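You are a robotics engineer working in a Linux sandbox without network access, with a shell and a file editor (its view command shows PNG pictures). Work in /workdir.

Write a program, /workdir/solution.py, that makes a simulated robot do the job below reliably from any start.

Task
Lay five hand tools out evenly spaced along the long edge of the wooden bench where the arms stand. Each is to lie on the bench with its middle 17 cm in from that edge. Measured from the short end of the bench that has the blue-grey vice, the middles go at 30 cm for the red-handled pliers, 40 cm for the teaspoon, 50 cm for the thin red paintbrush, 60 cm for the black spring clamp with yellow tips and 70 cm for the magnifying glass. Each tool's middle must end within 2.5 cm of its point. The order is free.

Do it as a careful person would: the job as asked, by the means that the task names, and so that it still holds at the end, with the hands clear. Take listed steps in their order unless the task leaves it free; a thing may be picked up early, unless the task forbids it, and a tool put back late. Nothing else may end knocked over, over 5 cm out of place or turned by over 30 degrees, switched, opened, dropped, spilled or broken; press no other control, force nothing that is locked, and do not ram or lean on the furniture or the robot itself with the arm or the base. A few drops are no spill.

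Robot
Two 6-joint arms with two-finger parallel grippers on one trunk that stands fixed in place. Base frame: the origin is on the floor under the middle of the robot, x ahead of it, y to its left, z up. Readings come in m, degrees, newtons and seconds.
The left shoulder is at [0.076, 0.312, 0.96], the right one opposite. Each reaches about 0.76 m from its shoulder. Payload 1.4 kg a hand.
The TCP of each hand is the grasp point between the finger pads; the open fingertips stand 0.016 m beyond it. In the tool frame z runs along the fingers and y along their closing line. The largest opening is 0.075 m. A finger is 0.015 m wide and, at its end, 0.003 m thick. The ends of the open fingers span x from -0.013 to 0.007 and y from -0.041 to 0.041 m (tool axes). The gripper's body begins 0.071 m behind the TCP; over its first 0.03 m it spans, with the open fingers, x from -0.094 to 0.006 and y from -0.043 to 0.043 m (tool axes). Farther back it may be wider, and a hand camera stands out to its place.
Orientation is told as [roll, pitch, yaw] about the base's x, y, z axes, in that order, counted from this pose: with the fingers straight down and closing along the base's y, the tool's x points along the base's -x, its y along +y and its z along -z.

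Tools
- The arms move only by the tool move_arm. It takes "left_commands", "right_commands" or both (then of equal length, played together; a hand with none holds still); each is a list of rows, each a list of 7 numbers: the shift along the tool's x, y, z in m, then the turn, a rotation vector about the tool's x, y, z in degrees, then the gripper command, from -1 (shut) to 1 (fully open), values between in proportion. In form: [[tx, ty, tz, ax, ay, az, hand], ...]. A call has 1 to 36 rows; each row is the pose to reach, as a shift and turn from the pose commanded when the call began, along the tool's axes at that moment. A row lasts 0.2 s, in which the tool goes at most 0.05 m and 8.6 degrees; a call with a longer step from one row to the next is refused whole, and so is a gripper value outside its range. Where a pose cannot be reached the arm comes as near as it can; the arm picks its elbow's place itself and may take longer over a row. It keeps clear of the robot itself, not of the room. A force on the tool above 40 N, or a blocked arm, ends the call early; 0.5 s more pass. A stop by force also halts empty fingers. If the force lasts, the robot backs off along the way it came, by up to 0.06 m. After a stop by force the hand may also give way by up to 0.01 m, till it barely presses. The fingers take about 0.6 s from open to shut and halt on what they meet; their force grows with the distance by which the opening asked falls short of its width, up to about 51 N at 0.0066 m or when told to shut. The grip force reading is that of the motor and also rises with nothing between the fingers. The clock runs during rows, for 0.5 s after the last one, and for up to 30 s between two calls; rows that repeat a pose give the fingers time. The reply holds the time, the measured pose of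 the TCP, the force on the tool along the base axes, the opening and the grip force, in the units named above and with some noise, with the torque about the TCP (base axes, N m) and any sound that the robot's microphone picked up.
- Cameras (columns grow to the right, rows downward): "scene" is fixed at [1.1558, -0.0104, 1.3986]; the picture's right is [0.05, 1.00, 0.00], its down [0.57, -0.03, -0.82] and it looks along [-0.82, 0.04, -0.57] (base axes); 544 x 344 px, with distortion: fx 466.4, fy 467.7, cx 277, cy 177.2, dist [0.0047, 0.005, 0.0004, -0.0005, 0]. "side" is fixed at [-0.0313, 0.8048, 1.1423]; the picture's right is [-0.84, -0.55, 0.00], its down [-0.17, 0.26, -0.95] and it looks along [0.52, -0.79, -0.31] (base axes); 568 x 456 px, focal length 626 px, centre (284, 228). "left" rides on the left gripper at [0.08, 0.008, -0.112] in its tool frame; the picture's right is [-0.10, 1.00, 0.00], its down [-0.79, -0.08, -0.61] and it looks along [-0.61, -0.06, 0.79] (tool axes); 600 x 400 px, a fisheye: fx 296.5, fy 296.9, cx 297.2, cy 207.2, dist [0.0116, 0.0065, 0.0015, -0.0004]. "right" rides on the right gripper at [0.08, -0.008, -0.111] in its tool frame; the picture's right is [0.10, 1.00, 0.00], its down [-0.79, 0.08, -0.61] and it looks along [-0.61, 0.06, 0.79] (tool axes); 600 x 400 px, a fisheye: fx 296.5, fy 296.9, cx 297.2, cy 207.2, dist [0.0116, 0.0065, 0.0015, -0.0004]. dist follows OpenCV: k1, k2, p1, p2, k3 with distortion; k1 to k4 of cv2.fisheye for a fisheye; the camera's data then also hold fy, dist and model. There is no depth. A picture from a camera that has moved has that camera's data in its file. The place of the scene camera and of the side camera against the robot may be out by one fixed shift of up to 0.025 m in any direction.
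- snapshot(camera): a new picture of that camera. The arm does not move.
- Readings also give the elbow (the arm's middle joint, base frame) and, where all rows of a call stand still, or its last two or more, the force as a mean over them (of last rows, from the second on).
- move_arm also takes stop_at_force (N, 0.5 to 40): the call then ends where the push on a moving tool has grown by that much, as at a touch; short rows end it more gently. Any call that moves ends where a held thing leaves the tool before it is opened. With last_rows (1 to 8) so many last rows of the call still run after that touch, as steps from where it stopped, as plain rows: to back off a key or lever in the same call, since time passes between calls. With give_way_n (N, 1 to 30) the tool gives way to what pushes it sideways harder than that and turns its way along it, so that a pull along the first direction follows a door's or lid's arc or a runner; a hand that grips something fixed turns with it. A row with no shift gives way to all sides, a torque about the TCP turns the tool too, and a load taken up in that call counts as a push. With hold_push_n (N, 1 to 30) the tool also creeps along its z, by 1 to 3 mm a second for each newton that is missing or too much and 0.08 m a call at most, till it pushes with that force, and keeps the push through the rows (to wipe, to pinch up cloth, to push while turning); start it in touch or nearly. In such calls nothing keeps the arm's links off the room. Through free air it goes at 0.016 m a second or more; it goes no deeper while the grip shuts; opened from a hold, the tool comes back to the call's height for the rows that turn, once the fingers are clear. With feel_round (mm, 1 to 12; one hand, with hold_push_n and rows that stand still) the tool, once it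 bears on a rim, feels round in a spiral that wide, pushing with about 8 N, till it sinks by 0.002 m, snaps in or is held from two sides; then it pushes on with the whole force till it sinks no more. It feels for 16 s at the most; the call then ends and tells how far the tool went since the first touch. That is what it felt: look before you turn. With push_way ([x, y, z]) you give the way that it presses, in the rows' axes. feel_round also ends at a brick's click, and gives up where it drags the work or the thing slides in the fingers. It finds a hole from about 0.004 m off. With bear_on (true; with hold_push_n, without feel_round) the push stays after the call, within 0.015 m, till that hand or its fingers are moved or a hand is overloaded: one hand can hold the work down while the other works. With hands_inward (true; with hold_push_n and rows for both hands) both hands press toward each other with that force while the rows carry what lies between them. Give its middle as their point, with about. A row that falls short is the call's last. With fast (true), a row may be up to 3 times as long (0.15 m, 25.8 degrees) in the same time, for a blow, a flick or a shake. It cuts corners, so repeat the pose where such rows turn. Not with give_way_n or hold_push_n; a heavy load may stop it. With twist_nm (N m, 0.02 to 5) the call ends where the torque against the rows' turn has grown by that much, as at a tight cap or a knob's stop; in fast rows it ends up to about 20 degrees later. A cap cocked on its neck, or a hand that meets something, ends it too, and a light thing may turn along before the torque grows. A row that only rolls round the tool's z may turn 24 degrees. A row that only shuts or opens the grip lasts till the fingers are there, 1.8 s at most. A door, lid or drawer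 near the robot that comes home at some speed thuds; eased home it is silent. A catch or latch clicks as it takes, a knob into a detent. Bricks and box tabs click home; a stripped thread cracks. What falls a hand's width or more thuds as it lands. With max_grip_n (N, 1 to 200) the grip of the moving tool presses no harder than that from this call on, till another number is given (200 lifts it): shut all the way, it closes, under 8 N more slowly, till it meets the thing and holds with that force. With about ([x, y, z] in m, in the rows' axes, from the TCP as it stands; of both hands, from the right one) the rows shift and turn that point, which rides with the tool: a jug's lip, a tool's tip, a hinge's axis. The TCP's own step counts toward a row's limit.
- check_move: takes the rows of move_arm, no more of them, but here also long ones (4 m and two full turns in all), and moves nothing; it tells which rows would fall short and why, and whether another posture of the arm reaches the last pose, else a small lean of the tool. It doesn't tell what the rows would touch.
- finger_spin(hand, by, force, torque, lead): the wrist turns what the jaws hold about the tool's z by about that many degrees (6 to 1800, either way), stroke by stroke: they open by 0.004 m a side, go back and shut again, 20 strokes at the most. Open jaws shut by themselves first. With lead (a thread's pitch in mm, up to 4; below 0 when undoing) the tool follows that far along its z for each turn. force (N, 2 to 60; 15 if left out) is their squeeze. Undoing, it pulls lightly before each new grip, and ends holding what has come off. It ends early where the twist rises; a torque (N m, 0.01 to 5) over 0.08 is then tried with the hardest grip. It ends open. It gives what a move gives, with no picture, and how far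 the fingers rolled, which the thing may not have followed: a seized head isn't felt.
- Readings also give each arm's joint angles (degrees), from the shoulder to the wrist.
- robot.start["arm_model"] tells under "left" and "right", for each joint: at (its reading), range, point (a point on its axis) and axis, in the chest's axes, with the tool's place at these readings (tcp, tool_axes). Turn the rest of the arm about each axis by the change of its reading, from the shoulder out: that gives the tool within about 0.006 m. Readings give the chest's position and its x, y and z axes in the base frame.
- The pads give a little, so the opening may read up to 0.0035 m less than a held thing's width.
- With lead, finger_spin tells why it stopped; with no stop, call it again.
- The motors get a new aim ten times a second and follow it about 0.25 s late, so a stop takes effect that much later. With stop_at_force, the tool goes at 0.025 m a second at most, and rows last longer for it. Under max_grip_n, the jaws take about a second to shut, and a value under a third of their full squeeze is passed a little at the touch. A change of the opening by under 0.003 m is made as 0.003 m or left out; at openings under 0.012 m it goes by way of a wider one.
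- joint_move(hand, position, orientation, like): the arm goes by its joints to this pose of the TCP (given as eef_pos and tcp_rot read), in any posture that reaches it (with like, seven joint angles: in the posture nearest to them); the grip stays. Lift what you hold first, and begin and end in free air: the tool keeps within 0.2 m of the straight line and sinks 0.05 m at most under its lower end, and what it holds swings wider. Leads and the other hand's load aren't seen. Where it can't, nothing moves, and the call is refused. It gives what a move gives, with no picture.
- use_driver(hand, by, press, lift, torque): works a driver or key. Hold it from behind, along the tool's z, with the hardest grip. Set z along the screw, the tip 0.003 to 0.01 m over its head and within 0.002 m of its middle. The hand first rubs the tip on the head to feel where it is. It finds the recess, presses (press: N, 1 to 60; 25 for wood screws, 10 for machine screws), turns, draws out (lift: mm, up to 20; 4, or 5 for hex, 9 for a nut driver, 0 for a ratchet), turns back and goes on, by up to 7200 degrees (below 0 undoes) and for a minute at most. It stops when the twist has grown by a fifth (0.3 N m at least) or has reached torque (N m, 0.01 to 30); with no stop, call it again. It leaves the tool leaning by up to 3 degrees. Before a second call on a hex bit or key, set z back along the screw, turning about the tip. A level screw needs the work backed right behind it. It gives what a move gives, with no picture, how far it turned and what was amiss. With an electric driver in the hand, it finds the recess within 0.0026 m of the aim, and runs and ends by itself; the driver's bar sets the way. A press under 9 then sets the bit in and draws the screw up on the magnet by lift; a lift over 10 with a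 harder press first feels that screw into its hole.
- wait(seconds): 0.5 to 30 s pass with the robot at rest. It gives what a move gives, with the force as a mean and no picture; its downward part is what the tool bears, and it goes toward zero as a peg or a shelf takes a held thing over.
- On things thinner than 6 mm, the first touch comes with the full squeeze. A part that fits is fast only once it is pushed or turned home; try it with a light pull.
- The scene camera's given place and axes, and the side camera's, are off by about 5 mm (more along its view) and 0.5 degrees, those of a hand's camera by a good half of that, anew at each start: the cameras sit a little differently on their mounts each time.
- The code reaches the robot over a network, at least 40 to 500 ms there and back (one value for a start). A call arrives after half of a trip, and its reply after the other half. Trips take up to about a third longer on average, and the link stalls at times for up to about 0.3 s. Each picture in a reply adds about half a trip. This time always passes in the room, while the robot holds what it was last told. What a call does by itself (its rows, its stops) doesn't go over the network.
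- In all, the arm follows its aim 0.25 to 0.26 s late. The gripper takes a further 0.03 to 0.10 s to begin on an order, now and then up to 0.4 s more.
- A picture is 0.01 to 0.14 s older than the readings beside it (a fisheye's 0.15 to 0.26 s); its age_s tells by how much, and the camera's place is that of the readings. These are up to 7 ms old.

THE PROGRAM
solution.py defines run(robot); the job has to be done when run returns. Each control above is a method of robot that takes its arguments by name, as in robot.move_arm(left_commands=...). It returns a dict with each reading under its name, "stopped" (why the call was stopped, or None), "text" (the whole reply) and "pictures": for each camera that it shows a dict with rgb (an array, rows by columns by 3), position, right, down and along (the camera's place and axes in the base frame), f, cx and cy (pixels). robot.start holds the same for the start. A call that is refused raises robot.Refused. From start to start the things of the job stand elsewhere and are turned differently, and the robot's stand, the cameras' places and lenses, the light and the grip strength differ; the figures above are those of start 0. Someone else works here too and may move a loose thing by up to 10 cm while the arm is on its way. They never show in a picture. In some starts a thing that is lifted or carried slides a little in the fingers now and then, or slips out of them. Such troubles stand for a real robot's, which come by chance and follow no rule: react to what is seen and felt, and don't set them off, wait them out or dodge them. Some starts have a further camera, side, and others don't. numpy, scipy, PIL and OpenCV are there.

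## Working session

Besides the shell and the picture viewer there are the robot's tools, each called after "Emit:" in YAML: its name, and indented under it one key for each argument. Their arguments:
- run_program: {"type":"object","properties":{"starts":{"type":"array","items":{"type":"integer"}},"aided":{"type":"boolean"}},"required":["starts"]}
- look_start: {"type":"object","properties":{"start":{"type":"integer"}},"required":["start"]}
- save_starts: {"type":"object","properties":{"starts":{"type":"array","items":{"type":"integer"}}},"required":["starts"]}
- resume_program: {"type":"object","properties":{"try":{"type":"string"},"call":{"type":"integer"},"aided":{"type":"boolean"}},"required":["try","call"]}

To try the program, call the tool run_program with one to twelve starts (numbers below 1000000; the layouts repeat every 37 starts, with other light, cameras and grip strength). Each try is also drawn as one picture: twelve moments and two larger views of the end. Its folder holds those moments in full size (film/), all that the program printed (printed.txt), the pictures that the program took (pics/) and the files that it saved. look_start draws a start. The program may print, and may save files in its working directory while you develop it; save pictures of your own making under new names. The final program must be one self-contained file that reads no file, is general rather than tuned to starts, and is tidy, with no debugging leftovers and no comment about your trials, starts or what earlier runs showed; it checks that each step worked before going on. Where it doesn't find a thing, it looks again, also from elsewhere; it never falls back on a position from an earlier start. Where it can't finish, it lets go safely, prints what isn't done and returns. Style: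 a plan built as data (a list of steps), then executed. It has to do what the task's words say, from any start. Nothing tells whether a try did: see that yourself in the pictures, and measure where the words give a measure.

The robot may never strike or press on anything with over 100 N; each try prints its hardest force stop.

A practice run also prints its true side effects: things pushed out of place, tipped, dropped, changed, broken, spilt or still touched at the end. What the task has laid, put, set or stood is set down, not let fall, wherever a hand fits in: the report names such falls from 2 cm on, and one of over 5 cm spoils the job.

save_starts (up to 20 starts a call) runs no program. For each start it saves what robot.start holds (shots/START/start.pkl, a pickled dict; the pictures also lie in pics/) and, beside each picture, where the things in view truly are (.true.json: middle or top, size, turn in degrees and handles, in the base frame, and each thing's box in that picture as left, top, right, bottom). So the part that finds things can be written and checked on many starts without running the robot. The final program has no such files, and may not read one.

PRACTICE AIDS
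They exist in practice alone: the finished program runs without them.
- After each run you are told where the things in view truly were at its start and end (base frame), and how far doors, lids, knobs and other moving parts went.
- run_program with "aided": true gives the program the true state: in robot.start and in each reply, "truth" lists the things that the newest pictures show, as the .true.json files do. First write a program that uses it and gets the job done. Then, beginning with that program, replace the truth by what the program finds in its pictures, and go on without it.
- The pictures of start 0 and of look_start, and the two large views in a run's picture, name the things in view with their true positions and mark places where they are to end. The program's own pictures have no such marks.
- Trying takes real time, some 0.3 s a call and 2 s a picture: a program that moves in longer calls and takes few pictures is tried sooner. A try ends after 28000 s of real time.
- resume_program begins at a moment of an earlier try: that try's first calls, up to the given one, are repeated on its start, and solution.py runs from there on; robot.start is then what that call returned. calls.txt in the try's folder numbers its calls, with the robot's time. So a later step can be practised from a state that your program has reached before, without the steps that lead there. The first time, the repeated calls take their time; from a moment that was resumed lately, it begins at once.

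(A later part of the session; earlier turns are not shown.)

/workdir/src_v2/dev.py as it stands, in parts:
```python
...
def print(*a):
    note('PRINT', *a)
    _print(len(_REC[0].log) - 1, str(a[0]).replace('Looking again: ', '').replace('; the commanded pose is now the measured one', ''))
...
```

Emit:
resume_program:
  try: "032_start333090"
  call: 204

```text
start 333090: the program ran to its end; ended at 439 s after 97 calls; force stops 0; side effects: none; picture: runs/036_start333090/film.png
truly, at the start (base frame, m): pliers middle [0.475, 0.365, 0.758], turned 160.0 degrees; bare bench strip top [0.455, -0.15, 0.75], turned 90.0 degrees; teaspoon middle [0.571, 0.182, 0.757], turned -165.0 degrees; flux brush middle [0.459, 0.085, 0.753], turned 160.0 degrees; spring clamp middle [0.41, -0.063, 0.763], turned -165.0 degrees; magnifying glass middle [0.492, -0.23, 0.759], turned -145.0 degrees; lilac case lid middle [0.672, 0.003, 0.822], turned to -0.0 degrees (shut 0.0, open 105.0); steel heat shield middle [0.689, -0.145, 0.785], turned 90.0 degrees; lilac case middle [0.672, 0.003, 0.784], turned 90.0 degrees; ring cone middle [0.65, 0.4, 0.789], turned 90.0 degrees
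truly, at the end (base frame, m): pliers middle [0.494, 0.342, 0.758], turned -180.0 degrees; bare bench strip top [0.455, -0.15, 0.75], turned 90.0 degrees; teaspoon middle [0.505, 0.241, 0.757], turned 180.0 degrees; flux brush middle [0.487, 0.141, 0.753], turned 180.0 degrees; spring clamp middle [0.499, 0.029, 0.763], turned 180.0 degrees; magnifying glass middle [0.489, -0.06, 0.759], turned -179.0 degrees; butane can middle [0.63, 0.3, 0.833], turned 90.0 degrees; ring cone middle [0.65, 0.4, 0.789], turned 90.0 degrees
truly, parts that move: lilac case lid turns from 0 (shut) to 105 (open) degrees: -0 at the start, -0 to -0 on the way, -0 at the end; vice jaw slides from 0 (shut) to 38 (open) mm: 0 at the start, 0 to 0 on the way, 0 at the end; torch gas knob turns from 0 (shut) to 120 (open) degrees: 0 at the start, 0 to 0 on the way, 0 at the end; torch igniter button slides from 0 (shut) to 5 (open) mm: -0 at the start, -0 to -0 on the way, -0 at the end; vice crank turns from 0 (shut) to 3420 (open) degrees: 0 at the start, 0 to 0 on the way, 0 at the end; third hand swivel turns from -80 (shut) to 80 (open) degrees: 0 at the start, 0 to 0 on the way, 0 at the end
cleared 0.0749 [0.2716 0.3783 0.9812]
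Done: all five tools lie in the row.
```

Emit:
resume_program:
  try: "032_start333090"
  call: 212

```text
start 333090: the program ran to its end; ended at 440 s after 82 calls; force stops 0; side effects: none; picture: runs/037_start333090/film.png
truly, at the start (base frame, m): pliers middle [0.475, 0.365, 0.758], turned 160.0 degrees; bare bench strip top [0.455, -0.15, 0.75], turned 90.0 degrees; teaspoon middle [0.571, 0.182, 0.757], turned -165.0 degrees; flux brush middle [0.459, 0.085, 0.753], turned 160.0 degrees; spring clamp middle [0.41, -0.063, 0.763], turned -165.0 degrees; magnifying glass middle [0.492, -0.23, 0.759], turned -145.0 degrees; lilac case lid middle [0.672, 0.003, 0.822], turned to -0.0 degrees (shut 0.0, open 105.0); steel heat shield middle [0.689, -0.145, 0.785], turned 90.0 degrees; lilac case middle [0.672, 0.003, 0.784], turned 90.0 degrees; ring cone middle [0.65, 0.4, 0.789], turned 90.0 degrees
truly, at the end (base frame, m): pliers middle [0.485, 0.342, 0.758], turned -177.0 degrees; bare bench strip top [0.455, -0.15, 0.75], turned 90.0 degrees; teaspoon middle [0.505, 0.241, 0.757], turned 180.0 degrees; flux brush middle [0.487, 0.141, 0.753], turned 180.0 degrees; spring clamp middle [0.499, 0.029, 0.763], turned 180.0 degrees; magnifying glass middle [0.489, -0.06, 0.759], turned -179.0 degrees; butane can middle [0.63, 0.3, 0.833], turned 90.0 degrees; ring cone middle [0.65, 0.4, 0.789], turned 90.0 degrees; brush pot middle [0.66, -0.53, 0.792], turned 90.0 degrees
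truly, parts that move: lilac case lid turns from 0 (shut) to 105 (open) degrees: -0 at the start, -0 to -0 on the way, -0 at the end; vice jaw slides from 0 (shut) to 38 (open) mm: 0 at the start, 0 to 0 on the way, 0 at the end; torch gas knob turns from 0 (shut) to 120 (open) degrees: 0 at the start, 0 to 0 on the way, 0 at the end; torch igniter button slides from 0 (shut) to 5 (open) mm: -0 at the start, -0 to -0 on the way, -0 at the end; third hand swivel turns from -80 (shut) to 80 (open) degrees: 0 at the start, 0 to 0 on the way, 0 at the end
cleared 0.0749 [0.2713 0.3784 0.9817]
Done: all five tools lie in the row.
```

```bash
cd /workdir && cp final_v3.py solution.py && tail -3 solution.py && python -c "print([s%37 for s in (148016,148049,148089,148129,148167,148205,740021,740059,740097,740135,740175,740213)])"
```

```text
def run(robot):
    Job(robot).run()
[16, 12, 15, 18, 19, 20, 21, 22, 23, 24, 27, 28]
```

Emit:
run_program:
  starts: [148016,148049,148089,148129,148167,148205]

```text
start 148016: the program ran to its end; ended at 462 s after 307 calls; force stops 0; side effects: none; picture: runs/038_start148016/film.png
truly, at the start (base frame, m): pliers middle [0.475, 0.366, 0.758], turned 160.0 degrees; bare bench strip top [0.455, -0.15, 0.75], turned 90.0 degrees; teaspoon middle [0.571, 0.182, 0.757], turned -165.0 degrees; flux brush middle [0.459, 0.085, 0.753], turned 160.0 degrees; spring clamp middle [0.41, -0.063, 0.763], turned -165.0 degrees; magnifying glass middle [0.492, -0.23, 0.759], turned -145.0 degrees; lilac case lid middle [0.672, 0.004, 0.822], turned to -0.0 degrees (shut 0.0, open 105.0); ring cone middle [0.65, 0.4, 0.789], turned 90.0 degrees; steel heat shield middle [0.689, -0.145, 0.785], turned 90.0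 degrees
truly, at the end (base frame, m): pliers middle [0.498, 0.346, 0.758], turned 180.0 degrees; bare bench strip top [0.455, -0.15, 0.75], turned 90.0 degrees; teaspoon middle [0.499, 0.242, 0.757], turned -179.0 degrees; flux brush middle [0.499, 0.142, 0.753], turned 180.0 degrees; spring clamp middle [0.499, 0.031, 0.763], turned -180.0 degrees; magnifying glass middle [0.492, -0.058, 0.759], turned -178.0 degrees; butane can middle [0.63, 0.3, 0.833], turned 90.0 degrees; ring cone middle [0.65, 0.4, 0.789], turned 90.0 degrees; brush pot middle [0.66, -0.53, 0.792], turned 90.0 degrees
truly, parts that move: lilac case lid turns from 0 (shut) to 105 (open) degrees: -0 at the start, -0 to -0 on the way, -0 at the end; vice jaw slides from 0 (shut) to 38 (open) mm: 0 at the start, 0 to 0 on the way, 0 at the end; torch igniter button slides from 0 (shut) to 5 (open) mm: -0 at the start, -0 to -0 on the way, -0 at the end; torch gas knob turns from 0 (shut) to 120 (open) degrees: 0 at the start, 0 to 0 on the way, 0 at the end; third hand swivel turns from -80 (shut) to 80 (open) degrees: 0 at the start, 0 to 0 on the way, 0 at the end; third hand arm turns from -25 (shut) to 50 (open) degrees: 0 at the start, 0 to 0 on the way, 0 at the end; third hand jaw turns from 0 (shut) to 10 (open) degrees: -0 at the start, -0 to -0 on the way, -0 at the end; lamp button slides from 0 (shut) to 3 (open) mm: -0 at the start, -0 to -0 on the way, -0 at the end
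Looking again: no spring clamp at the expected place.
Looking again: the right arm was stopped: stopped in row 3 (right hand): the held thing left the tool; the commanded pose is now the measured one.
Looking again: the right arm was stopped: stopped in row 11 (right hand): the held thing left the tool; the commanded pose is now the measured one.
Done: all five tools lie in the row.

start 148049: the program ran to its end; ended at 315 s after 203 calls; force stops 0; side effects: none; picture: runs/038_start148049/film.png
truly, at the start (base frame, m): pliers middle [0.507, 0.225, 0.758], turned 160.0 degrees; bare bench strip top [0.505, -0.2, 0.75], turned 90.0 degrees; teaspoon middle [0.558, 0.132, 0.757], turned -165.0 degrees; flux brush middle [0.48, -0.053, 0.753], turned 160.0 degrees; spring clamp middle [0.489, -0.174, 0.763], turned -165.0 degrees; magnifying glass middle [0.457, -0.325, 0.759], turned -145.0 degrees
truly, at the end (base frame, m): pliers middle [0.542, 0.291, 0.758], turned 180.0 degrees; bare bench strip top [0.505, -0.2, 0.75], turned 90.0 degrees; teaspoon middle [0.547, 0.189, 0.757], turned 179.0 degrees; flux brush middle [0.547, 0.088, 0.753], turned -180.0 degrees; spring clamp middle [0.547, -0.022, 0.763], turned 179.0 degrees; magnifying glass middle [0.541, -0.112, 0.759], turned -178.0 degrees
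truly, parts that move: lilac case lid turns from 0 (shut) to 105 (open) degrees: -0 at the start, -0 to -0 on the way, -0 at the end; vice jaw slides from 0 (shut) to 38 (open) mm: 0 at the start, 0 to 0 on the way, 0 at the end; third hand swivel turns from -80 (shut) to 80 (open) degrees: 0 at the start, 0 to 0 on the way, 0 at the end; third hand arm turns from -25 (shut) to 50 (open) degrees: 0 at the start, 0 to 0 on the way, 0 at the end; third hand jaw turns from 0 (shut) to 10 (open) degrees: -0 at the start, -0 to -0 on the way, -0 at the end; torch igniter button slides from 0 (shut) to 5 (open) mm: -0 at the start, -0 to -0 on the way, -0 at the end; torch gas knob turns from 0 (shut) to 120 (open) degrees: 0 at the start, 0 to 0 on the way, 0 at the end
Done: all five tools lie in the row.

start 148089: the program ran to its end; ended at 257 s after 209 calls; force stops 0; side effects: none; picture: runs/038_start148089/film.png
truly, at the start (base frame, m): pliers middle [0.47, 0.189, 0.758], turned 160.0 degrees; bare bench strip top [0.505, -0.25, 0.75], turned 90.0 degrees; teaspoon middle [0.546, 0.068, 0.757], turned -165.0 degrees; flux brush middle [0.465, -0.089, 0.753], turned 160.0 degrees; spring clamp middle [0.542, -0.176, 0.763], turned -165.0 degrees; magnifying glass middle [0.507, -0.382, 0.759], turned -145.0 degrees; butane can middle [0.68, 0.2, 0.833], turned 90.0 degrees; lilac case lid middle [0.722, -0.097, 0.822], turned to -0.0 degrees (shut 0.0, open 105.0); lilac case middle [0.722, -0.097, 0.784], turned 90.0 degrees; steel heat shield middle [0.739, -0.245, 0.785], turned 90.0 degrees; ring cone middle [0.7, 0.3, 0.789], turned 90.0 degrees
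truly, at the end (base frame, m): pliers middle [0.546, 0.245, 0.758], turned 180.0 degrees; bare bench strip top [0.505, -0.25, 0.75], turned 90.0 degrees; teaspoon middle [0.548, 0.14, 0.757], turned -178.0 degrees; flux brush middle [0.54, 0.042, 0.753], turned 180.0 degrees; spring clamp middle [0.549, -0.073, 0.763], turned 180.0 degrees; magnifying glass middle [0.541, -0.161, 0.759], turned -178.0 degrees
truly, parts that move: lilac case lid turns from 0 (shut) to 105 (open) degrees: -0 at the start, -0 to -0 on the way, -0 at the end; vice jaw slides from 0 (shut) to 38 (open) mm: 0 at the start, 0 to 0 on the way, 0 at the end; torch gas knob turns from 0 (shut) to 120 (open) degrees: 0 at the start, 0 to 0 on the way, 0 at the end; torch igniter button slides from 0 (shut) to 5 (open) mm: -0 at the start, -0 to -0 on the way, -0 at the end; third hand swivel turns from -80 (shut) to 80 (open) degrees: 0 at the start, 0 to 0 on the way, 0 at the end; third hand arm turns from -25 (shut) to 50 (open) degrees: 0 at the start, 0 to 0 on the way, 0 at the end; third hand jaw turns from 0 (shut) to 10 (open) degrees: -0 at the start, -0 to -0 on the way, -0 at the end
Done: all five tools lie in the row.

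start 148129: the program ran to its end; ended at 250 s after 202 calls; force stops 0; side effects: none; picture: runs/038_start148129/film.png
truly, at the start (base frame, m): pliers middle [0.448, 0.208, 0.758], turned 160.0 degrees; bare bench strip top [0.455, -0.25, 0.75], turned 90.0 degrees; teaspoon middle [0.496, 0.072, 0.757], turned -165.0 degrees; flux brush middle [0.421, -0.035, 0.753], turned 160.0 degrees; spring clamp middle [0.412, -0.202, 0.763], turned -165.0 degrees; magnifying glass middle [0.45, -0.394, 0.759], turned -145.0 degrees; lilac case lid middle [0.672, -0.096, 0.822], turned to -0.0 degrees (shut 0.0, open 105.0); lilac case middle [0.672, -0.096, 0.784], turned 90.0 degrees; steel heat shield middle [0.689, -0.245, 0.785], turned 90.0 degrees
truly, at the end (base frame, m): pliers middle [0.497, 0.245, 0.758], turned 180.0 degrees; bare bench strip top [0.455, -0.25, 0.75], turned 90.0 degrees; teaspoon middle [0.499, 0.139, 0.757], turned -180.0 degrees; flux brush middle [0.508, 0.04, 0.753], turned -179.0 degrees; spring clamp middle [0.5, -0.072, 0.763], turned -179.0 degrees; magnifying glass middle [0.493, -0.162, 0.759], turned -177.0 degrees; butane can middle [0.63, 0.2, 0.833], turned 90.0 degrees
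truly, parts that move: lilac case lid turns from 0 (shut) to 105 (open) degrees: -0 at the start, -0 to -0 on the way, -0 at the end; vice jaw slides from 0 (shut) to 38 (open) mm: 0 at the start, 0 to 0 on the way, 0 at the end; torch gas knob turns from 0 (shut) to 120 (open) degrees: 0 at the start, 0 to 0 on the way, 0 at the end; torch igniter button slides from 0 (shut) to 5 (open) mm: -0 at the start, -0 to -0 on the way, -0 at the end; third hand swivel turns from -80 (shut) to 80 (open) degrees: 0 at the start, 0 to 0 on the way, 0 at the end; third hand arm turns from -25 (shut) to 50 (open) degrees: 0 at the start, 0 to 0 on the way, 0 at the end
Done: all five tools lie in the row.

start 148167: the program ran to its end; ended at 361 s after 203 calls; force stops 0; side effects: none; picture: runs/038_start148167/film.png
truly, at the start (base frame, m): pliers middle [0.477, 0.293, 0.758], turned 160.0 degrees; bare bench strip top [0.505, -0.2, 0.75], turned 90.0 degrees; teaspoon middle [0.479, 0.135, 0.757], turned -165.0 degrees; flux brush middle [0.536, 0.037, 0.753], turned 160.0 degrees; spring clamp middle [0.462, -0.082, 0.763], turned -165.0 degrees; magnifying glass middle [0.491, -0.31, 0.759], turned -145.0 degrees; steel heat shield middle [0.739, -0.195, 0.785], turned 90.0 degrees; lilac case lid middle [0.722, -0.047, 0.822], turned to -0.0 degrees (shut 0.0, open 105.0); lilac case middle [0.722, -0.047, 0.784], turned 90.0 degrees
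truly, at the end (base frame, m): pliers middle [0.551, 0.292, 0.758], turned 180.0 degrees; bare bench strip top [0.505, -0.2, 0.75], turned 90.0 degrees; teaspoon middle [0.551, 0.19, 0.757], turned 179.0 degrees; flux brush middle [0.558, 0.09, 0.753], turned -180.0 degrees; spring clamp middle [0.547, -0.023, 0.763], turned 179.0 degrees; magnifying glass middle [0.539, -0.112, 0.759], turned -178.0 degrees; butane can middle [0.68, 0.25, 0.833], turned 90.0 degrees
truly, parts that move: lilac case lid turns from 0 (shut) to 105 (open) degrees: -0 at the start, -0 to -0 on the way, -0 at the end; vice jaw slides from 0 (shut) to 38 (open) mm: 0 at the start, 0 to 0 on the way, 0 at the end; torch gas knob turns from 0 (shut) to 120 (open) degrees: 0 at the start, 0 to 0 on the way, 0 at the end; torch igniter button slides from 0 (shut) to 5 (open) mm: -0 at the start, -0 to -0 on the way, -0 at the end; vice crank turns from 0 (shut) to 3420 (open) degrees: 0 at the start, 0 to 0 on the way, 0 at the end; third hand swivel turns from -80 (shut) to 80 (open) degrees: 0 at the start, 0 to 0 on the way, 0 at the end; third hand arm turns from -25 (shut) to 50 (open) degrees: 0 at the start, 0 to 0 on the way, 0 at the end; third hand jaw turns from 0 (shut) to 10 (open) degrees: -0 at the start, -0 to -0 on the way, -0 at the end
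Done: all five tools lie in the row.

start 148205: the program ran to its end; ended at 251 s after 201 calls; force stops 0; side effects: none; picture: runs/038_start148205/film.png
truly, at the start (base frame, m): pliers middle [0.46, 0.21, 0.758], turned 160.0 degrees; bare bench strip top [0.455, -0.2, 0.75], turned 90.0 degrees; teaspoon middle [0.402, 0.106, 0.757], turned -165.0 degrees; flux brush middle [0.416, 0.023, 0.753], turned 160.0 degrees; spring clamp middle [0.475, -0.105, 0.763], turned -165.0 degrees; magnifying glass middle [0.414, -0.325, 0.759], turned -145.0 degrees; lilac case lid middle [0.672, -0.046, 0.822], turned to -0.0 degrees (shut 0.0, open 105.0); lilac case middle [0.672, -0.046, 0.784], turned 90.0 degrees; steel heat shield middle [0.689, -0.195, 0.785], turned 90.0 degrees
truly, at the end (base frame, m): pliers middle [0.493, 0.289, 0.758], turned 179.0 degrees; bare bench strip top [0.455, -0.2, 0.75], turned 90.0 degrees; teaspoon middle [0.498, 0.186, 0.757], turned 179.0 degrees; flux brush middle [0.497, 0.086, 0.753], turned 180.0 degrees; spring clamp middle [0.499, -0.022, 0.763], turned 178.0 degrees; magnifying glass middle [0.493, -0.108, 0.759], turned 180.0 degrees; butane can middle [0.63, 0.25, 0.833], turned 90.0 degrees; ring cone middle [0.65, 0.35, 0.789], turned 90.0 degrees
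truly, parts that move: lilac case lid turns from 0 (shut) to 105 (open) degrees: -0 at the start, -0 to -0 on the way, -0 at the end; vice jaw slides from 0 (shut) to 38 (open) mm: 0 at the start, 0 to 0 on the way, 0 at the end; torch gas knob turns from 0 (shut) to 120 (open) degrees: 0 at the start, 0 to 0 on the way, 0 at the end; torch igniter button slides from 0 (shut) to 5 (open) mm: -0 at the start, -0 to -0 on the way, -0 at the end; third hand swivel turns from -80 (shut) to 80 (open) degrees: 0 at the start, 0 to 0 on the way, 0 at the end; third hand arm turns from -25 (shut) to 50 (open) degrees: 0 at the start, 0 to 0 on the way, 0 at the end
Done: all five tools lie in the row.
```

Emit:
run_program:
  starts: [740021,740059,740097,740135,740175,740213]

```text
start 740021: the program ran to its end; ended at 373 s after 294 calls; force stops 0; side effects: none; picture: runs/039_start740021/film.png
truly, at the start (base frame, m): pliers middle [0.438, 0.214, 0.758], turned 160.0 degrees; bare bench strip top [0.455, -0.2, 0.75], turned 90.0 degrees; teaspoon middle [0.401, 0.122, 0.757], turned -165.0 degrees; flux brush middle [0.443, 0.013, 0.753], turned 160.0 degrees; spring clamp middle [0.462, -0.113, 0.763], turned -165.0 degrees; magnifying glass middle [0.502, -0.294, 0.759], turned -145.0 degrees; butane can middle [0.63, 0.25, 0.833], turned 90.0 degrees; lilac case lid middle [0.672, -0.047, 0.822], turned to -0.0 degrees (shut 0.0, open 105.0); ring cone middle [0.65, 0.35, 0.789], turned 90.0 degrees; lilac case middle [0.672, -0.047, 0.784], turned 90.0 degrees; steel heat shield middle [0.689, -0.195, 0.785], turned 90.0 degrees
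truly, at the end (base frame, m): pliers middle [0.492, 0.294, 0.758], turned 180.0 degrees; bare bench strip top [0.455, -0.2, 0.75], turned 90.0 degrees; teaspoon middle [0.497, 0.19, 0.757], turned 180.0 degrees; flux brush middle [0.491, 0.09, 0.753], turned 180.0 degrees; spring clamp middle [0.491, -0.022, 0.763], turned 179.0 degrees; magnifying glass middle [0.495, -0.11, 0.759], turned -179.0 degrees; butane can middle [0.63, 0.25, 0.833], turned 90.0 degrees; ring cone middle [0.65, 0.35, 0.789], turned 90.0 degrees
truly, parts that move: lilac case lid turns from 0 (shut) to 105 (open) degrees: -0 at the start, -0 to -0 on the way, -0 at the end; vice jaw slides from 0 (shut) to 38 (open) mm: 0 at the start, 0 to 0 on the way, 0 at the end; torch gas knob turns from 0 (shut) to 120 (open) degrees: 0 at the start, 0 to 0 on the way, 0 at the end; torch igniter button slides from 0 (shut) to 5 (open) mm: -0 at the start, -0 to -0 on the way, -0 at the end; vice crank turns from 0 (shut) to 3420 (open) degrees: 0 at the start, 0 to 0 on the way, 0 at the end; third hand swivel turns from -80 (shut) to 80 (open) degrees: 0 at the start, 0 to 0 on the way, 0 at the end; third hand arm turns from -25 (shut) to 50 (open) degrees: 0 at the start, 0 to 0 on the way, 0 at the end; third hand jaw turns from 0 (shut) to 10 (open) degrees: -0 at the start, -0 to -0 on the way, -0 at the end
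Looking again: the right arm was stopped: stopped in row 5 (right hand): the held thing left the tool; the commanded pose is now the measured one.
Looking again: the right arm was stopped: stopped in row 5 (right hand): the held thing left the tool; the commanded pose is now the measured one.
Done: all five tools lie in the row.

start 740059: the program ran to its end; ended at 268 s after 195 calls; force stops 0; side effects: none; picture: runs/039_start740059/film.png
truly, at the start (base frame, m): pliers middle [0.396, 0.282, 0.758], turned 160.0 degrees; bare bench strip top [0.405, -0.2, 0.75], turned 90.0 degrees; teaspoon middle [0.371, 0.147, 0.757], turned -165.0 degrees; flux brush middle [0.438, -0.016, 0.753], turned 160.0 degrees; spring clamp middle [0.351, -0.142, 0.763], turned -165.0 degrees; magnifying glass middle [0.374, -0.298, 0.759], turned -145.0 degrees; butane can middle [0.58, 0.25, 0.833], turned 90.0 degrees; lilac case lid middle [0.622, -0.047, 0.822], turned to -0.0 degrees (shut 0.0, open 105.0); ring cone middle [0.6, 0.35, 0.789], turned 90.0 degrees; steel heat shield middle [0.639, -0.195, 0.785], turned 90.0 degrees; lilac case middle [0.622, -0.047, 0.784], turned 90.0 degrees; quench bowl middle [0.655, -0.325, 0.773], turned 90.0 degrees; torch gas knob middle [0.765, 0.15, 0.875], turned to 0.0 degrees (shut 0.0, open 120.0); torch igniter button middle [0.765, 0.125, 0.897], slid to -0.0 (shut 0.0, open 0.005); third hand swivel middle [0.74, -0.221, 0.818], turned to 0.0 degrees (shut -80.0, open 80.0); vice jaw middle [0.674, 0.49, 0.803], slid to 0.0 (shut 0.0, open 0.038)
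truly, at the end (base frame, m): pliers middle [0.446, 0.287, 0.758], turned 180.0 degrees; bare bench strip top [0.405, -0.2, 0.75], turned 90.0 degrees; teaspoon middle [0.449, 0.188, 0.757], turned 179.0 degrees; flux brush middle [0.439, 0.087, 0.753], turned -179.0 degrees; spring clamp middle [0.439, -0.023, 0.763], turned 180.0 degrees; magnifying glass middle [0.441, -0.112, 0.759], turned -178.0 degrees; butane can middle [0.58, 0.25, 0.833], turned 90.0 degrees; ring cone middle [0.6, 0.35, 0.789], turned 90.0 degrees; brush pot middle [0.61, -0.58, 0.792], turned 90.0 degrees; quench bowl middle [0.655, -0.325, 0.773], turned 90.0 degrees; vice jaw middle [0.674, 0.49, 0.803], slid to 0.0 (shut 0.0, open 0.038)
truly, parts that move: lilac case lid turns from 0 (shut) to 105 (open) degrees: -0 at the start, -0 to -0 on the way, -0 at the end; torch gas knob turns from 0 (shut) to 120 (open) degrees: 0 at the start, 0 to 0 on the way, 0 at the end; torch igniter button slides from 0 (shut) to 5 (open) mm: -0 at the start, -0 to -0 on the way, -0 at the end; third hand swivel turns from -80 (shut) to 80 (open) degrees: 0 at the start, 0 to 0 on the way, 0 at the end; vice jaw slides from 0 (shut) to 38 (open) mm: 0 at the start, 0 to 0 on the way, 0 at the end; third hand arm turns from -25 (shut) to 50 (open) degrees: 0 at the start, 0 to 0 on the way, 0 at the end; third hand jaw turns from 0 (shut) to 10 (open) degrees: -0 at the start, -0 to -0 on the way, -0 at the end
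Done: all five tools lie in the row.

start 740097: the program ran to its end; ended at 327 s after 212 calls; force stops 0; side effects: none; picture: runs/039_start740097/film.png
truly, at the start (base frame, m): pliers middle [0.448, 0.248, 0.758], turned 160.0 degrees; bare bench strip top [0.505, -0.15, 0.75], turned 90.0 degrees; teaspoon middle [0.548, 0.139, 0.757], turned -165.0 degrees; flux brush middle [0.542, 0.041, 0.753], turned 160.0 degrees; spring clamp middle [0.55, -0.102, 0.763], turned -165.0 degrees; magnifying glass middle [0.574, -0.327, 0.759], turned -145.0 degrees; butane can middle [0.68, 0.3, 0.833], turned 90.0 degrees; ring cone middle [0.7, 0.4, 0.789], turned 90.0 degrees
truly, at the end (base frame, m): pliers middle [0.544, 0.337, 0.758], turned 179.0 degrees; bare bench strip top [0.505, -0.15, 0.75], turned 90.0 degrees; teaspoon middle [0.546, 0.234, 0.757], turned 179.0 degrees; flux brush middle [0.552, 0.135, 0.753], turned 179.0 degrees; spring clamp middle [0.553, 0.027, 0.763], turned -179.0 degrees; magnifying glass middle [0.544, -0.063, 0.759], turned -179.0 degrees; butane can middle [0.68, 0.3, 0.833], turned 90.0 degrees
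truly, parts that move: lilac case lid turns from 0 (shut) to 105 (open) degrees: -0 at the start, -0 to -0 on the way, -0 at the end; vice jaw slides from 0 (shut) to 38 (open) mm: 0 at the start, 0 to 0 on the way, 0 at the end; torch igniter button slides from 0 (shut) to 5 (open) mm: -0 at the start, -0 to -0 on the way, -0 at the end; vice crank turns from 0 (shut) to 3420 (open) degrees: 0 at the start, 0 to 0 on the way, 0 at the end; torch gas knob turns from 0 (shut) to 120 (open) degrees: 0 at the start, 0 to 0 on the way, 0 at the end; third hand swivel turns from -80 (shut) to 80 (open) degrees: 0 at the start, 0 to 0 on the way, 0 at the end; third hand arm turns from -25 (shut) to 50 (open) degrees: 0 at the start, 0 to 0 on the way, 0 at the end; third hand jaw turns from 0 (shut) to 10 (open) degrees: -0 at the start, -0 to -0 on the way, -0 at the end
Done: all five tools lie in the row.

start 740135: the program ran to its end; ended at 322 s after 234 calls; force stops 0; side effects: none; picture: runs/039_start740135/film.png
truly, at the start (base frame, m): pliers middle [0.488, 0.173, 0.758], turned 160.0 degrees; bare bench strip top [0.455, -0.25, 0.75], turned 90.0 degrees; teaspoon middle [0.433, 0.058, 0.757], turned -165.0 degrees; flux brush middle [0.391, -0.084, 0.753], turned 160.0 degrees; spring clamp middle [0.402, -0.201, 0.763], turned -165.0 degrees; magnifying glass middle [0.518, -0.412, 0.759], turned -145.0 degrees; steel heat shield middle [0.689, -0.245, 0.785], turned 90.0 degrees; lilac case lid middle [0.672, -0.097, 0.822], turned to -0.0 degrees (shut 0.0, open 105.0); lilac case middle [0.672, -0.097, 0.784], turned 90.0 degrees; quench bowl middle [0.705, -0.375, 0.773], turned 90.0 degrees
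truly, at the end (base frame, m): pliers middle [0.501, 0.241, 0.758], turned -180.0 degrees; bare bench strip top [0.455, -0.25, 0.75], turned 90.0 degrees; teaspoon middle [0.498, 0.137, 0.757], turned 180.0 degrees; flux brush middle [0.5, 0.039, 0.753], turned -180.0 degrees; spring clamp middle [0.498, -0.072, 0.763], turned -179.0 degrees; magnifying glass middle [0.493, -0.162, 0.759], turned -179.0 degrees; butane can middle [0.63, 0.2, 0.833], turned 90.0 degrees; ring cone middle [0.65, 0.3, 0.789], turned 90.0 degrees
truly, parts that move: lilac case lid turns from 0 (shut) to 105 (open) degrees: -0 at the start, -0 to -0 on the way, -0 at the end; vice jaw slides from 0 (shut) to 38 (open) mm: 0 at the start, 0 to 0 on the way, 0 at the end; torch gas knob turns from 0 (shut) to 120 (open) degrees: 0 at the start, 0 to 0 on the way, 0 at the end; torch igniter button slides from 0 (shut) to 5 (open) mm: -0 at the start, -0 to -0 on the way, -0 at the end; third hand swivel turns from -80 (shut) to 80 (open) degrees: 0 at the start, 0 to 0 on the way, 0 at the end; third hand arm turns from -25 (shut) to 50 (open) degrees: 0 at the start, 0 to 0 on the way, 0 at the end
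Looking again: no spring clamp at the expected place.
Done: all five tools lie in the row.

start 740175: the program ran to its end; ended at 245 s after 202 calls; force stops 0; side effects: none; picture: runs/039_start740175/film.png
truly, at the start (base frame, m): pliers middle [0.429, 0.222, 0.758], turned 160.0 degrees; bare bench strip top [0.455, -0.25, 0.75], turned 90.0 degrees; teaspoon middle [0.509, 0.028, 0.757], turned -165.0 degrees; flux brush middle [0.398, -0.055, 0.753], turned 160.0 degrees; spring clamp middle [0.445, -0.201, 0.763], turned -165.0 degrees; magnifying glass middle [0.464, -0.381, 0.759], turned -145.0 degrees; butane can middle [0.63, 0.2, 0.833], turned 90.0 degrees; lilac case lid middle [0.672, -0.097, 0.822], turned to -0.0 degrees (shut 0.0, open 105.0); steel heat shield middle [0.689, -0.245, 0.785], turned 90.0 degrees; ring cone middle [0.65, 0.3, 0.789], turned 90.0 degrees; lilac case middle [0.672, -0.097, 0.784], turned 90.0 degrees; quench bowl middle [0.705, -0.375, 0.773], turned 90.0 degrees; torch gas knob middle [0.815, 0.1, 0.875], turned to 0.0 degrees (shut 0.0, open 120.0); torch igniter button middle [0.815, 0.075, 0.897], slid to -0.0 (shut 0.0, open 0.005)
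truly, at the end (base frame, m): pliers middle [0.499, 0.241, 0.758], turned 180.0 degrees; bare bench strip top [0.455, -0.25, 0.75], turned 90.0 degrees; teaspoon middle [0.498, 0.138, 0.757], turned -180.0 degrees; flux brush middle [0.5, 0.037, 0.753], turned 180.0 degrees; spring clamp middle [0.495, -0.072, 0.763], turned 179.0 degrees; magnifying glass middle [0.492, -0.163, 0.759], turned -179.0 degrees; butane can middle [0.63, 0.2, 0.833], turned 90.0 degrees; ring cone middle [0.65, 0.3, 0.789], turned 90.0 degrees
truly, parts that move: lilac case lid turns from 0 (shut) to 105 (open) degrees: -0 at the start, -0 to -0 on the way, -0 at the end; torch gas knob turns from 0 (shut) to 120 (open) degrees: 0 at the start, 0 to 0 on the way, 0 at the end; torch igniter button slides from 0 (shut) to 5 (open) mm: -0 at the start, -0 to -0 on the way, -0 at the end; vice jaw slides from 0 (shut) to 38 (open) mm: 0 at the start, 0 to 0 on the way, 0 at the end; third hand swivel turns from -80 (shut) to 80 (open) degrees: 0 at the start, 0 to 0 on the way, 0 at the end; third hand arm turns from -25 (shut) to 50 (open) degrees: 0 at the start, 0 to 0 on the way, 0 at the end; third hand jaw turns from 0 (shut) to 10 (open) degrees: -0 at the start, -0 to -0 on the way, -0 at the end
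Done: all five tools lie in the row.

start 740213: the program ran to its end; ended at 320 s after 245 calls; force stops 0; side effects: none; picture: runs/039_start740213/film.png
truly, at the start (base frame, m): pliers middle [0.483, 0.207, 0.758], turned 160.0 degrees; bare bench strip top [0.455, -0.2, 0.75], turned 90.0 degrees; teaspoon middle [0.436, 0.095, 0.757], turned -165.0 degrees; flux brush middle [0.395, 0.005, 0.753], turned 160.0 degrees; spring clamp middle [0.389, -0.124, 0.763], turned -165.0 degrees; magnifying glass middle [0.489, -0.348, 0.759], turned -145.0 degrees; butane can middle [0.63, 0.25, 0.833], turned 90.0 degrees; ring cone middle [0.65, 0.35, 0.789], turned 90.0 degrees; lilac case lid middle [0.672, -0.047, 0.822], turned to -0.0 degrees (shut 0.0, open 105.0); steel heat shield middle [0.689, -0.195, 0.785], turned 90.0 degrees; lilac case middle [0.672, -0.047, 0.784], turned 90.0 degrees; vice jaw middle [0.724, 0.49, 0.803], slid to 0.0 (shut 0.0, open 0.038); butane blowtorch middle [0.815, 0.109, 0.821], turned 90.0 degrees
truly, at the end (base frame, m): pliers middle [0.496, 0.291, 0.758], turned 179.0 degrees; bare bench strip top [0.455, -0.2, 0.75], turned 90.0 degrees; teaspoon middle [0.501, 0.186, 0.757], turned 179.0 degrees; flux brush middle [0.498, 0.087, 0.753], turned 180.0 degrees; spring clamp middle [0.495, -0.023, 0.763], turned -179.0 degrees; magnifying glass middle [0.494, -0.113, 0.759], turned -179.0 degrees; butane can middle [0.63, 0.25, 0.833], turned 90.0 degrees; ring cone middle [0.65, 0.35, 0.789], turned 90.0 degrees
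truly, parts that move: lilac case lid turns from 0 (shut) to 105 (open) degrees: -0 at the start, -0 to -0 on the way, -0 at the end; vice jaw slides from 0 (shut) to 38 (open) mm: 0 at the start, 0 to 0 on the way, 0 at the end; torch igniter button slides from 0 (shut) to 5 (open) mm: -0 at the start, -0 to -0 on the way, -0 at the end; third hand swivel turns from -80 (shut) to 80 (open) degrees: 0 at the start, 0 to 0 on the way, 0 at the end; torch gas knob turns from 0 (shut) to 120 (open) degrees: 0 at the start, 0 to 0 on the way, 0 at the end; third hand arm turns from -25 (shut) to 50 (open) degrees: 0 at the start, 0 to 0 on the way, 0 at the end; vice crank turns from 0 (shut) to 3420 (open) degrees: 0 at the start, 0 to 0 on the way, 0 at the end
Looking again: the left arm was stopped: stopped in row 6 (left hand): the held thing left the tool; the commanded pose is now the measured one.
Done: all five tools lie in the row.
```

```bash
cd /workdir && cmp solution.py final_v3.py && cmp solution.py runs/039_start740213/solution.py && cmp solution.py runs/038_start148016/solution.py && echo "same file as tested" && cat > ev3.py <<'EOF'
import numpy as np
R={148016:[(.455,-.15),(.498,.346),(.499,.242),(.499,.142),(.499,.031),(.492,-.058)],
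148049:[(.505,-.2),(.542,.291),(.547,.189),(.547,.088),(.547,-.022),(.541,-.112)],
148089:[(.505,-.25),(.546,.245),(.548,.14),(.54,.042),(.549,-.073),(.541,-.161)],
148129:[(.455,-.25),(.497,.245),(.499,.139),(.508,.04),(.5,-.072),(.493,-.162)],
148167:[(.505,-.2),(.551,.292),(.551,.19),(.558,.09),(.547,-.023),(.539,-.112)],
148205:[(.455,-.2),(.493,.289),(.498,.186),(.497,.086),(.499,-.022),(.493,-.108)],
740021:[(.455,-.2),(.492,.294),(.497,.19),(.491,.09),(.491,-.022),(.495,-.11)],
740059:[(.405,-.2),(.446,.287),(.449,.188),(.439,.087),(.439,-.023),(.441,-.112)],
740097:[(.505,-.15),(.544,.337),(.546,.234),(.552,.135),(.553,.027),(.544,-.063)],
740135:[(.455,-.25),(.501,.241),(.498,.137),(.5,.039),(.498,-.072),(.493,-.162)],
740175:[(.455,-.25),(.499,.241),(.498,.138),(.5,.037),(.495,-.072),(.492,-.163)],
740213:[(.455,-.2),(.496,.291),(.501,.186),(.498,.087),(.495,-.023),(.494,-.113)]}
for s,(b,*p) in R.items():
    g=[(b[0]+.045,b[1]+.79-a) for a in (.3,.4,.5,.6,.7)]
    print(s,(np.linalg.norm(np.subtract(p,g),axis=1)*1000).round())
EOF
python ev3.py; cat runs/03[89]_*/printed.txt | cut -c1-120 | sed 's/row [0-9]*/row N/' | sort | uniq -c; grep -nE "note\(|open\(|pickle|truth|imwrite|TODO" solution.py; python -m pyflakes solution.py 2>&1 | head; awk 'length>120' solution.py | wc -l
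```

```text
same file as tested
148016 [6. 2. 2. 9. 8.]
148049 [ 8.  3.  4. 12.  9.]
148089 [ 6.  2. 10. 13.  9.]
148129 [ 6.  1.  8. 12.  7.]
148167 [ 2.  1.  8. 13. 11.]
148205 [ 7.  4.  5. 12.  7.]
740021 [ 9.  3.  9. 15.  5.]
740059 [ 5.  2. 11. 17.  9.]
740097 [ 7.  7.  5. 13.  7.]
740135 [ 1.  4.  1. 12.  7.]
740175 [ 1.  3.  3. 13.  9.]
740213 [ 4.  4.  4. 14.  7.]
     12 Done: all five tools lie in the row.
      2 Looking again: no spring clamp at the expected place.
      1 Looking again: the left arm was stopped: stopped in row N (left hand): the held thing left the tool; the commanded pose 
      1 Looking again: the right arm was stopped: stopped in row N (right hand): the held thing left the tool; the commanded po
      3 Looking again: the right arm was stopped: stopped in row N (right hand): the held thing left the tool; the commanded pos
python3.13: No module named pyflakes
0
```

View /workdir/runs/038_start148016/film.png

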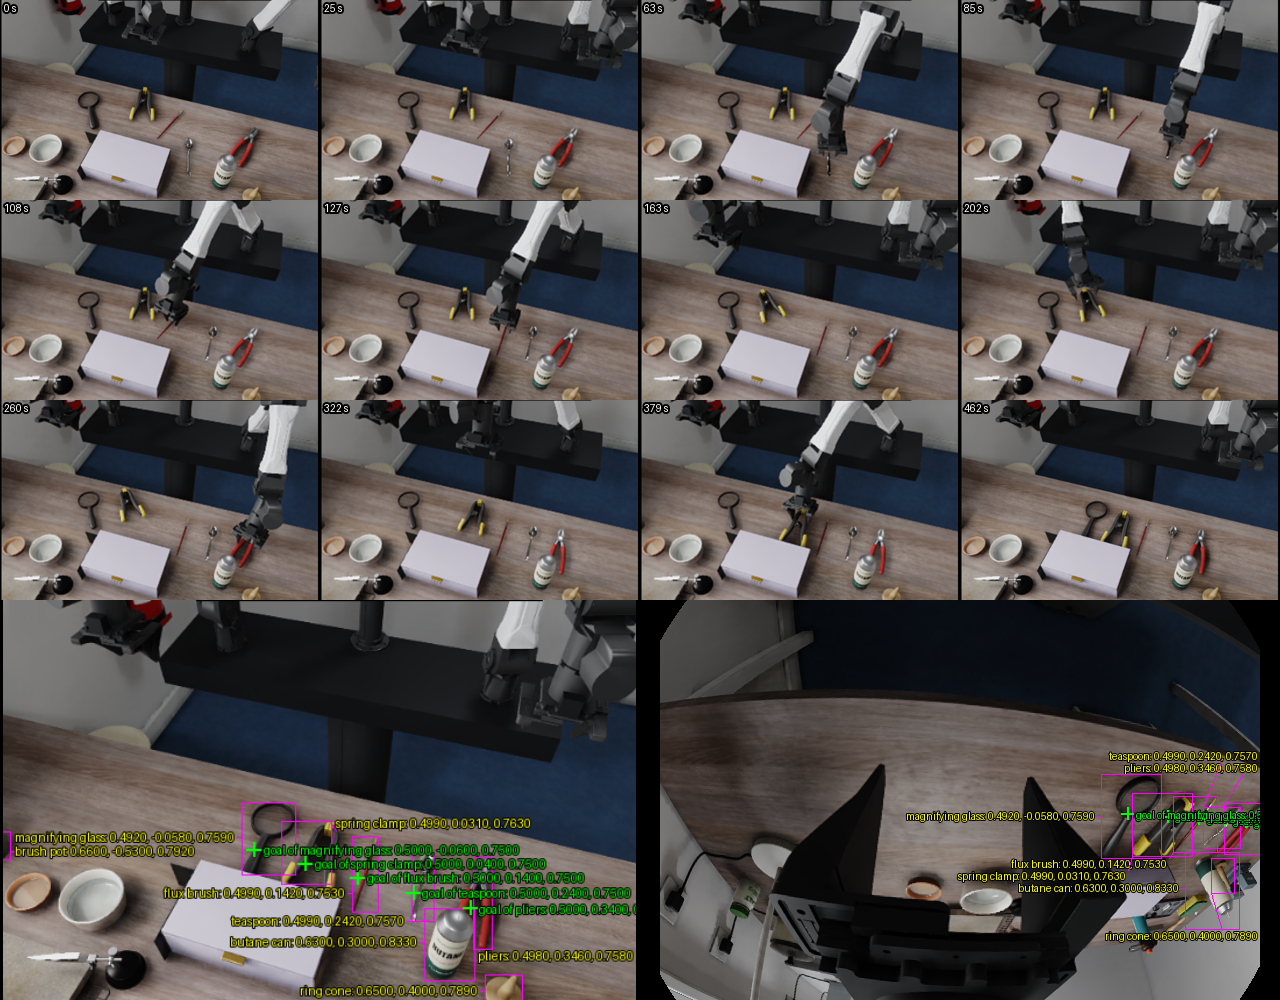

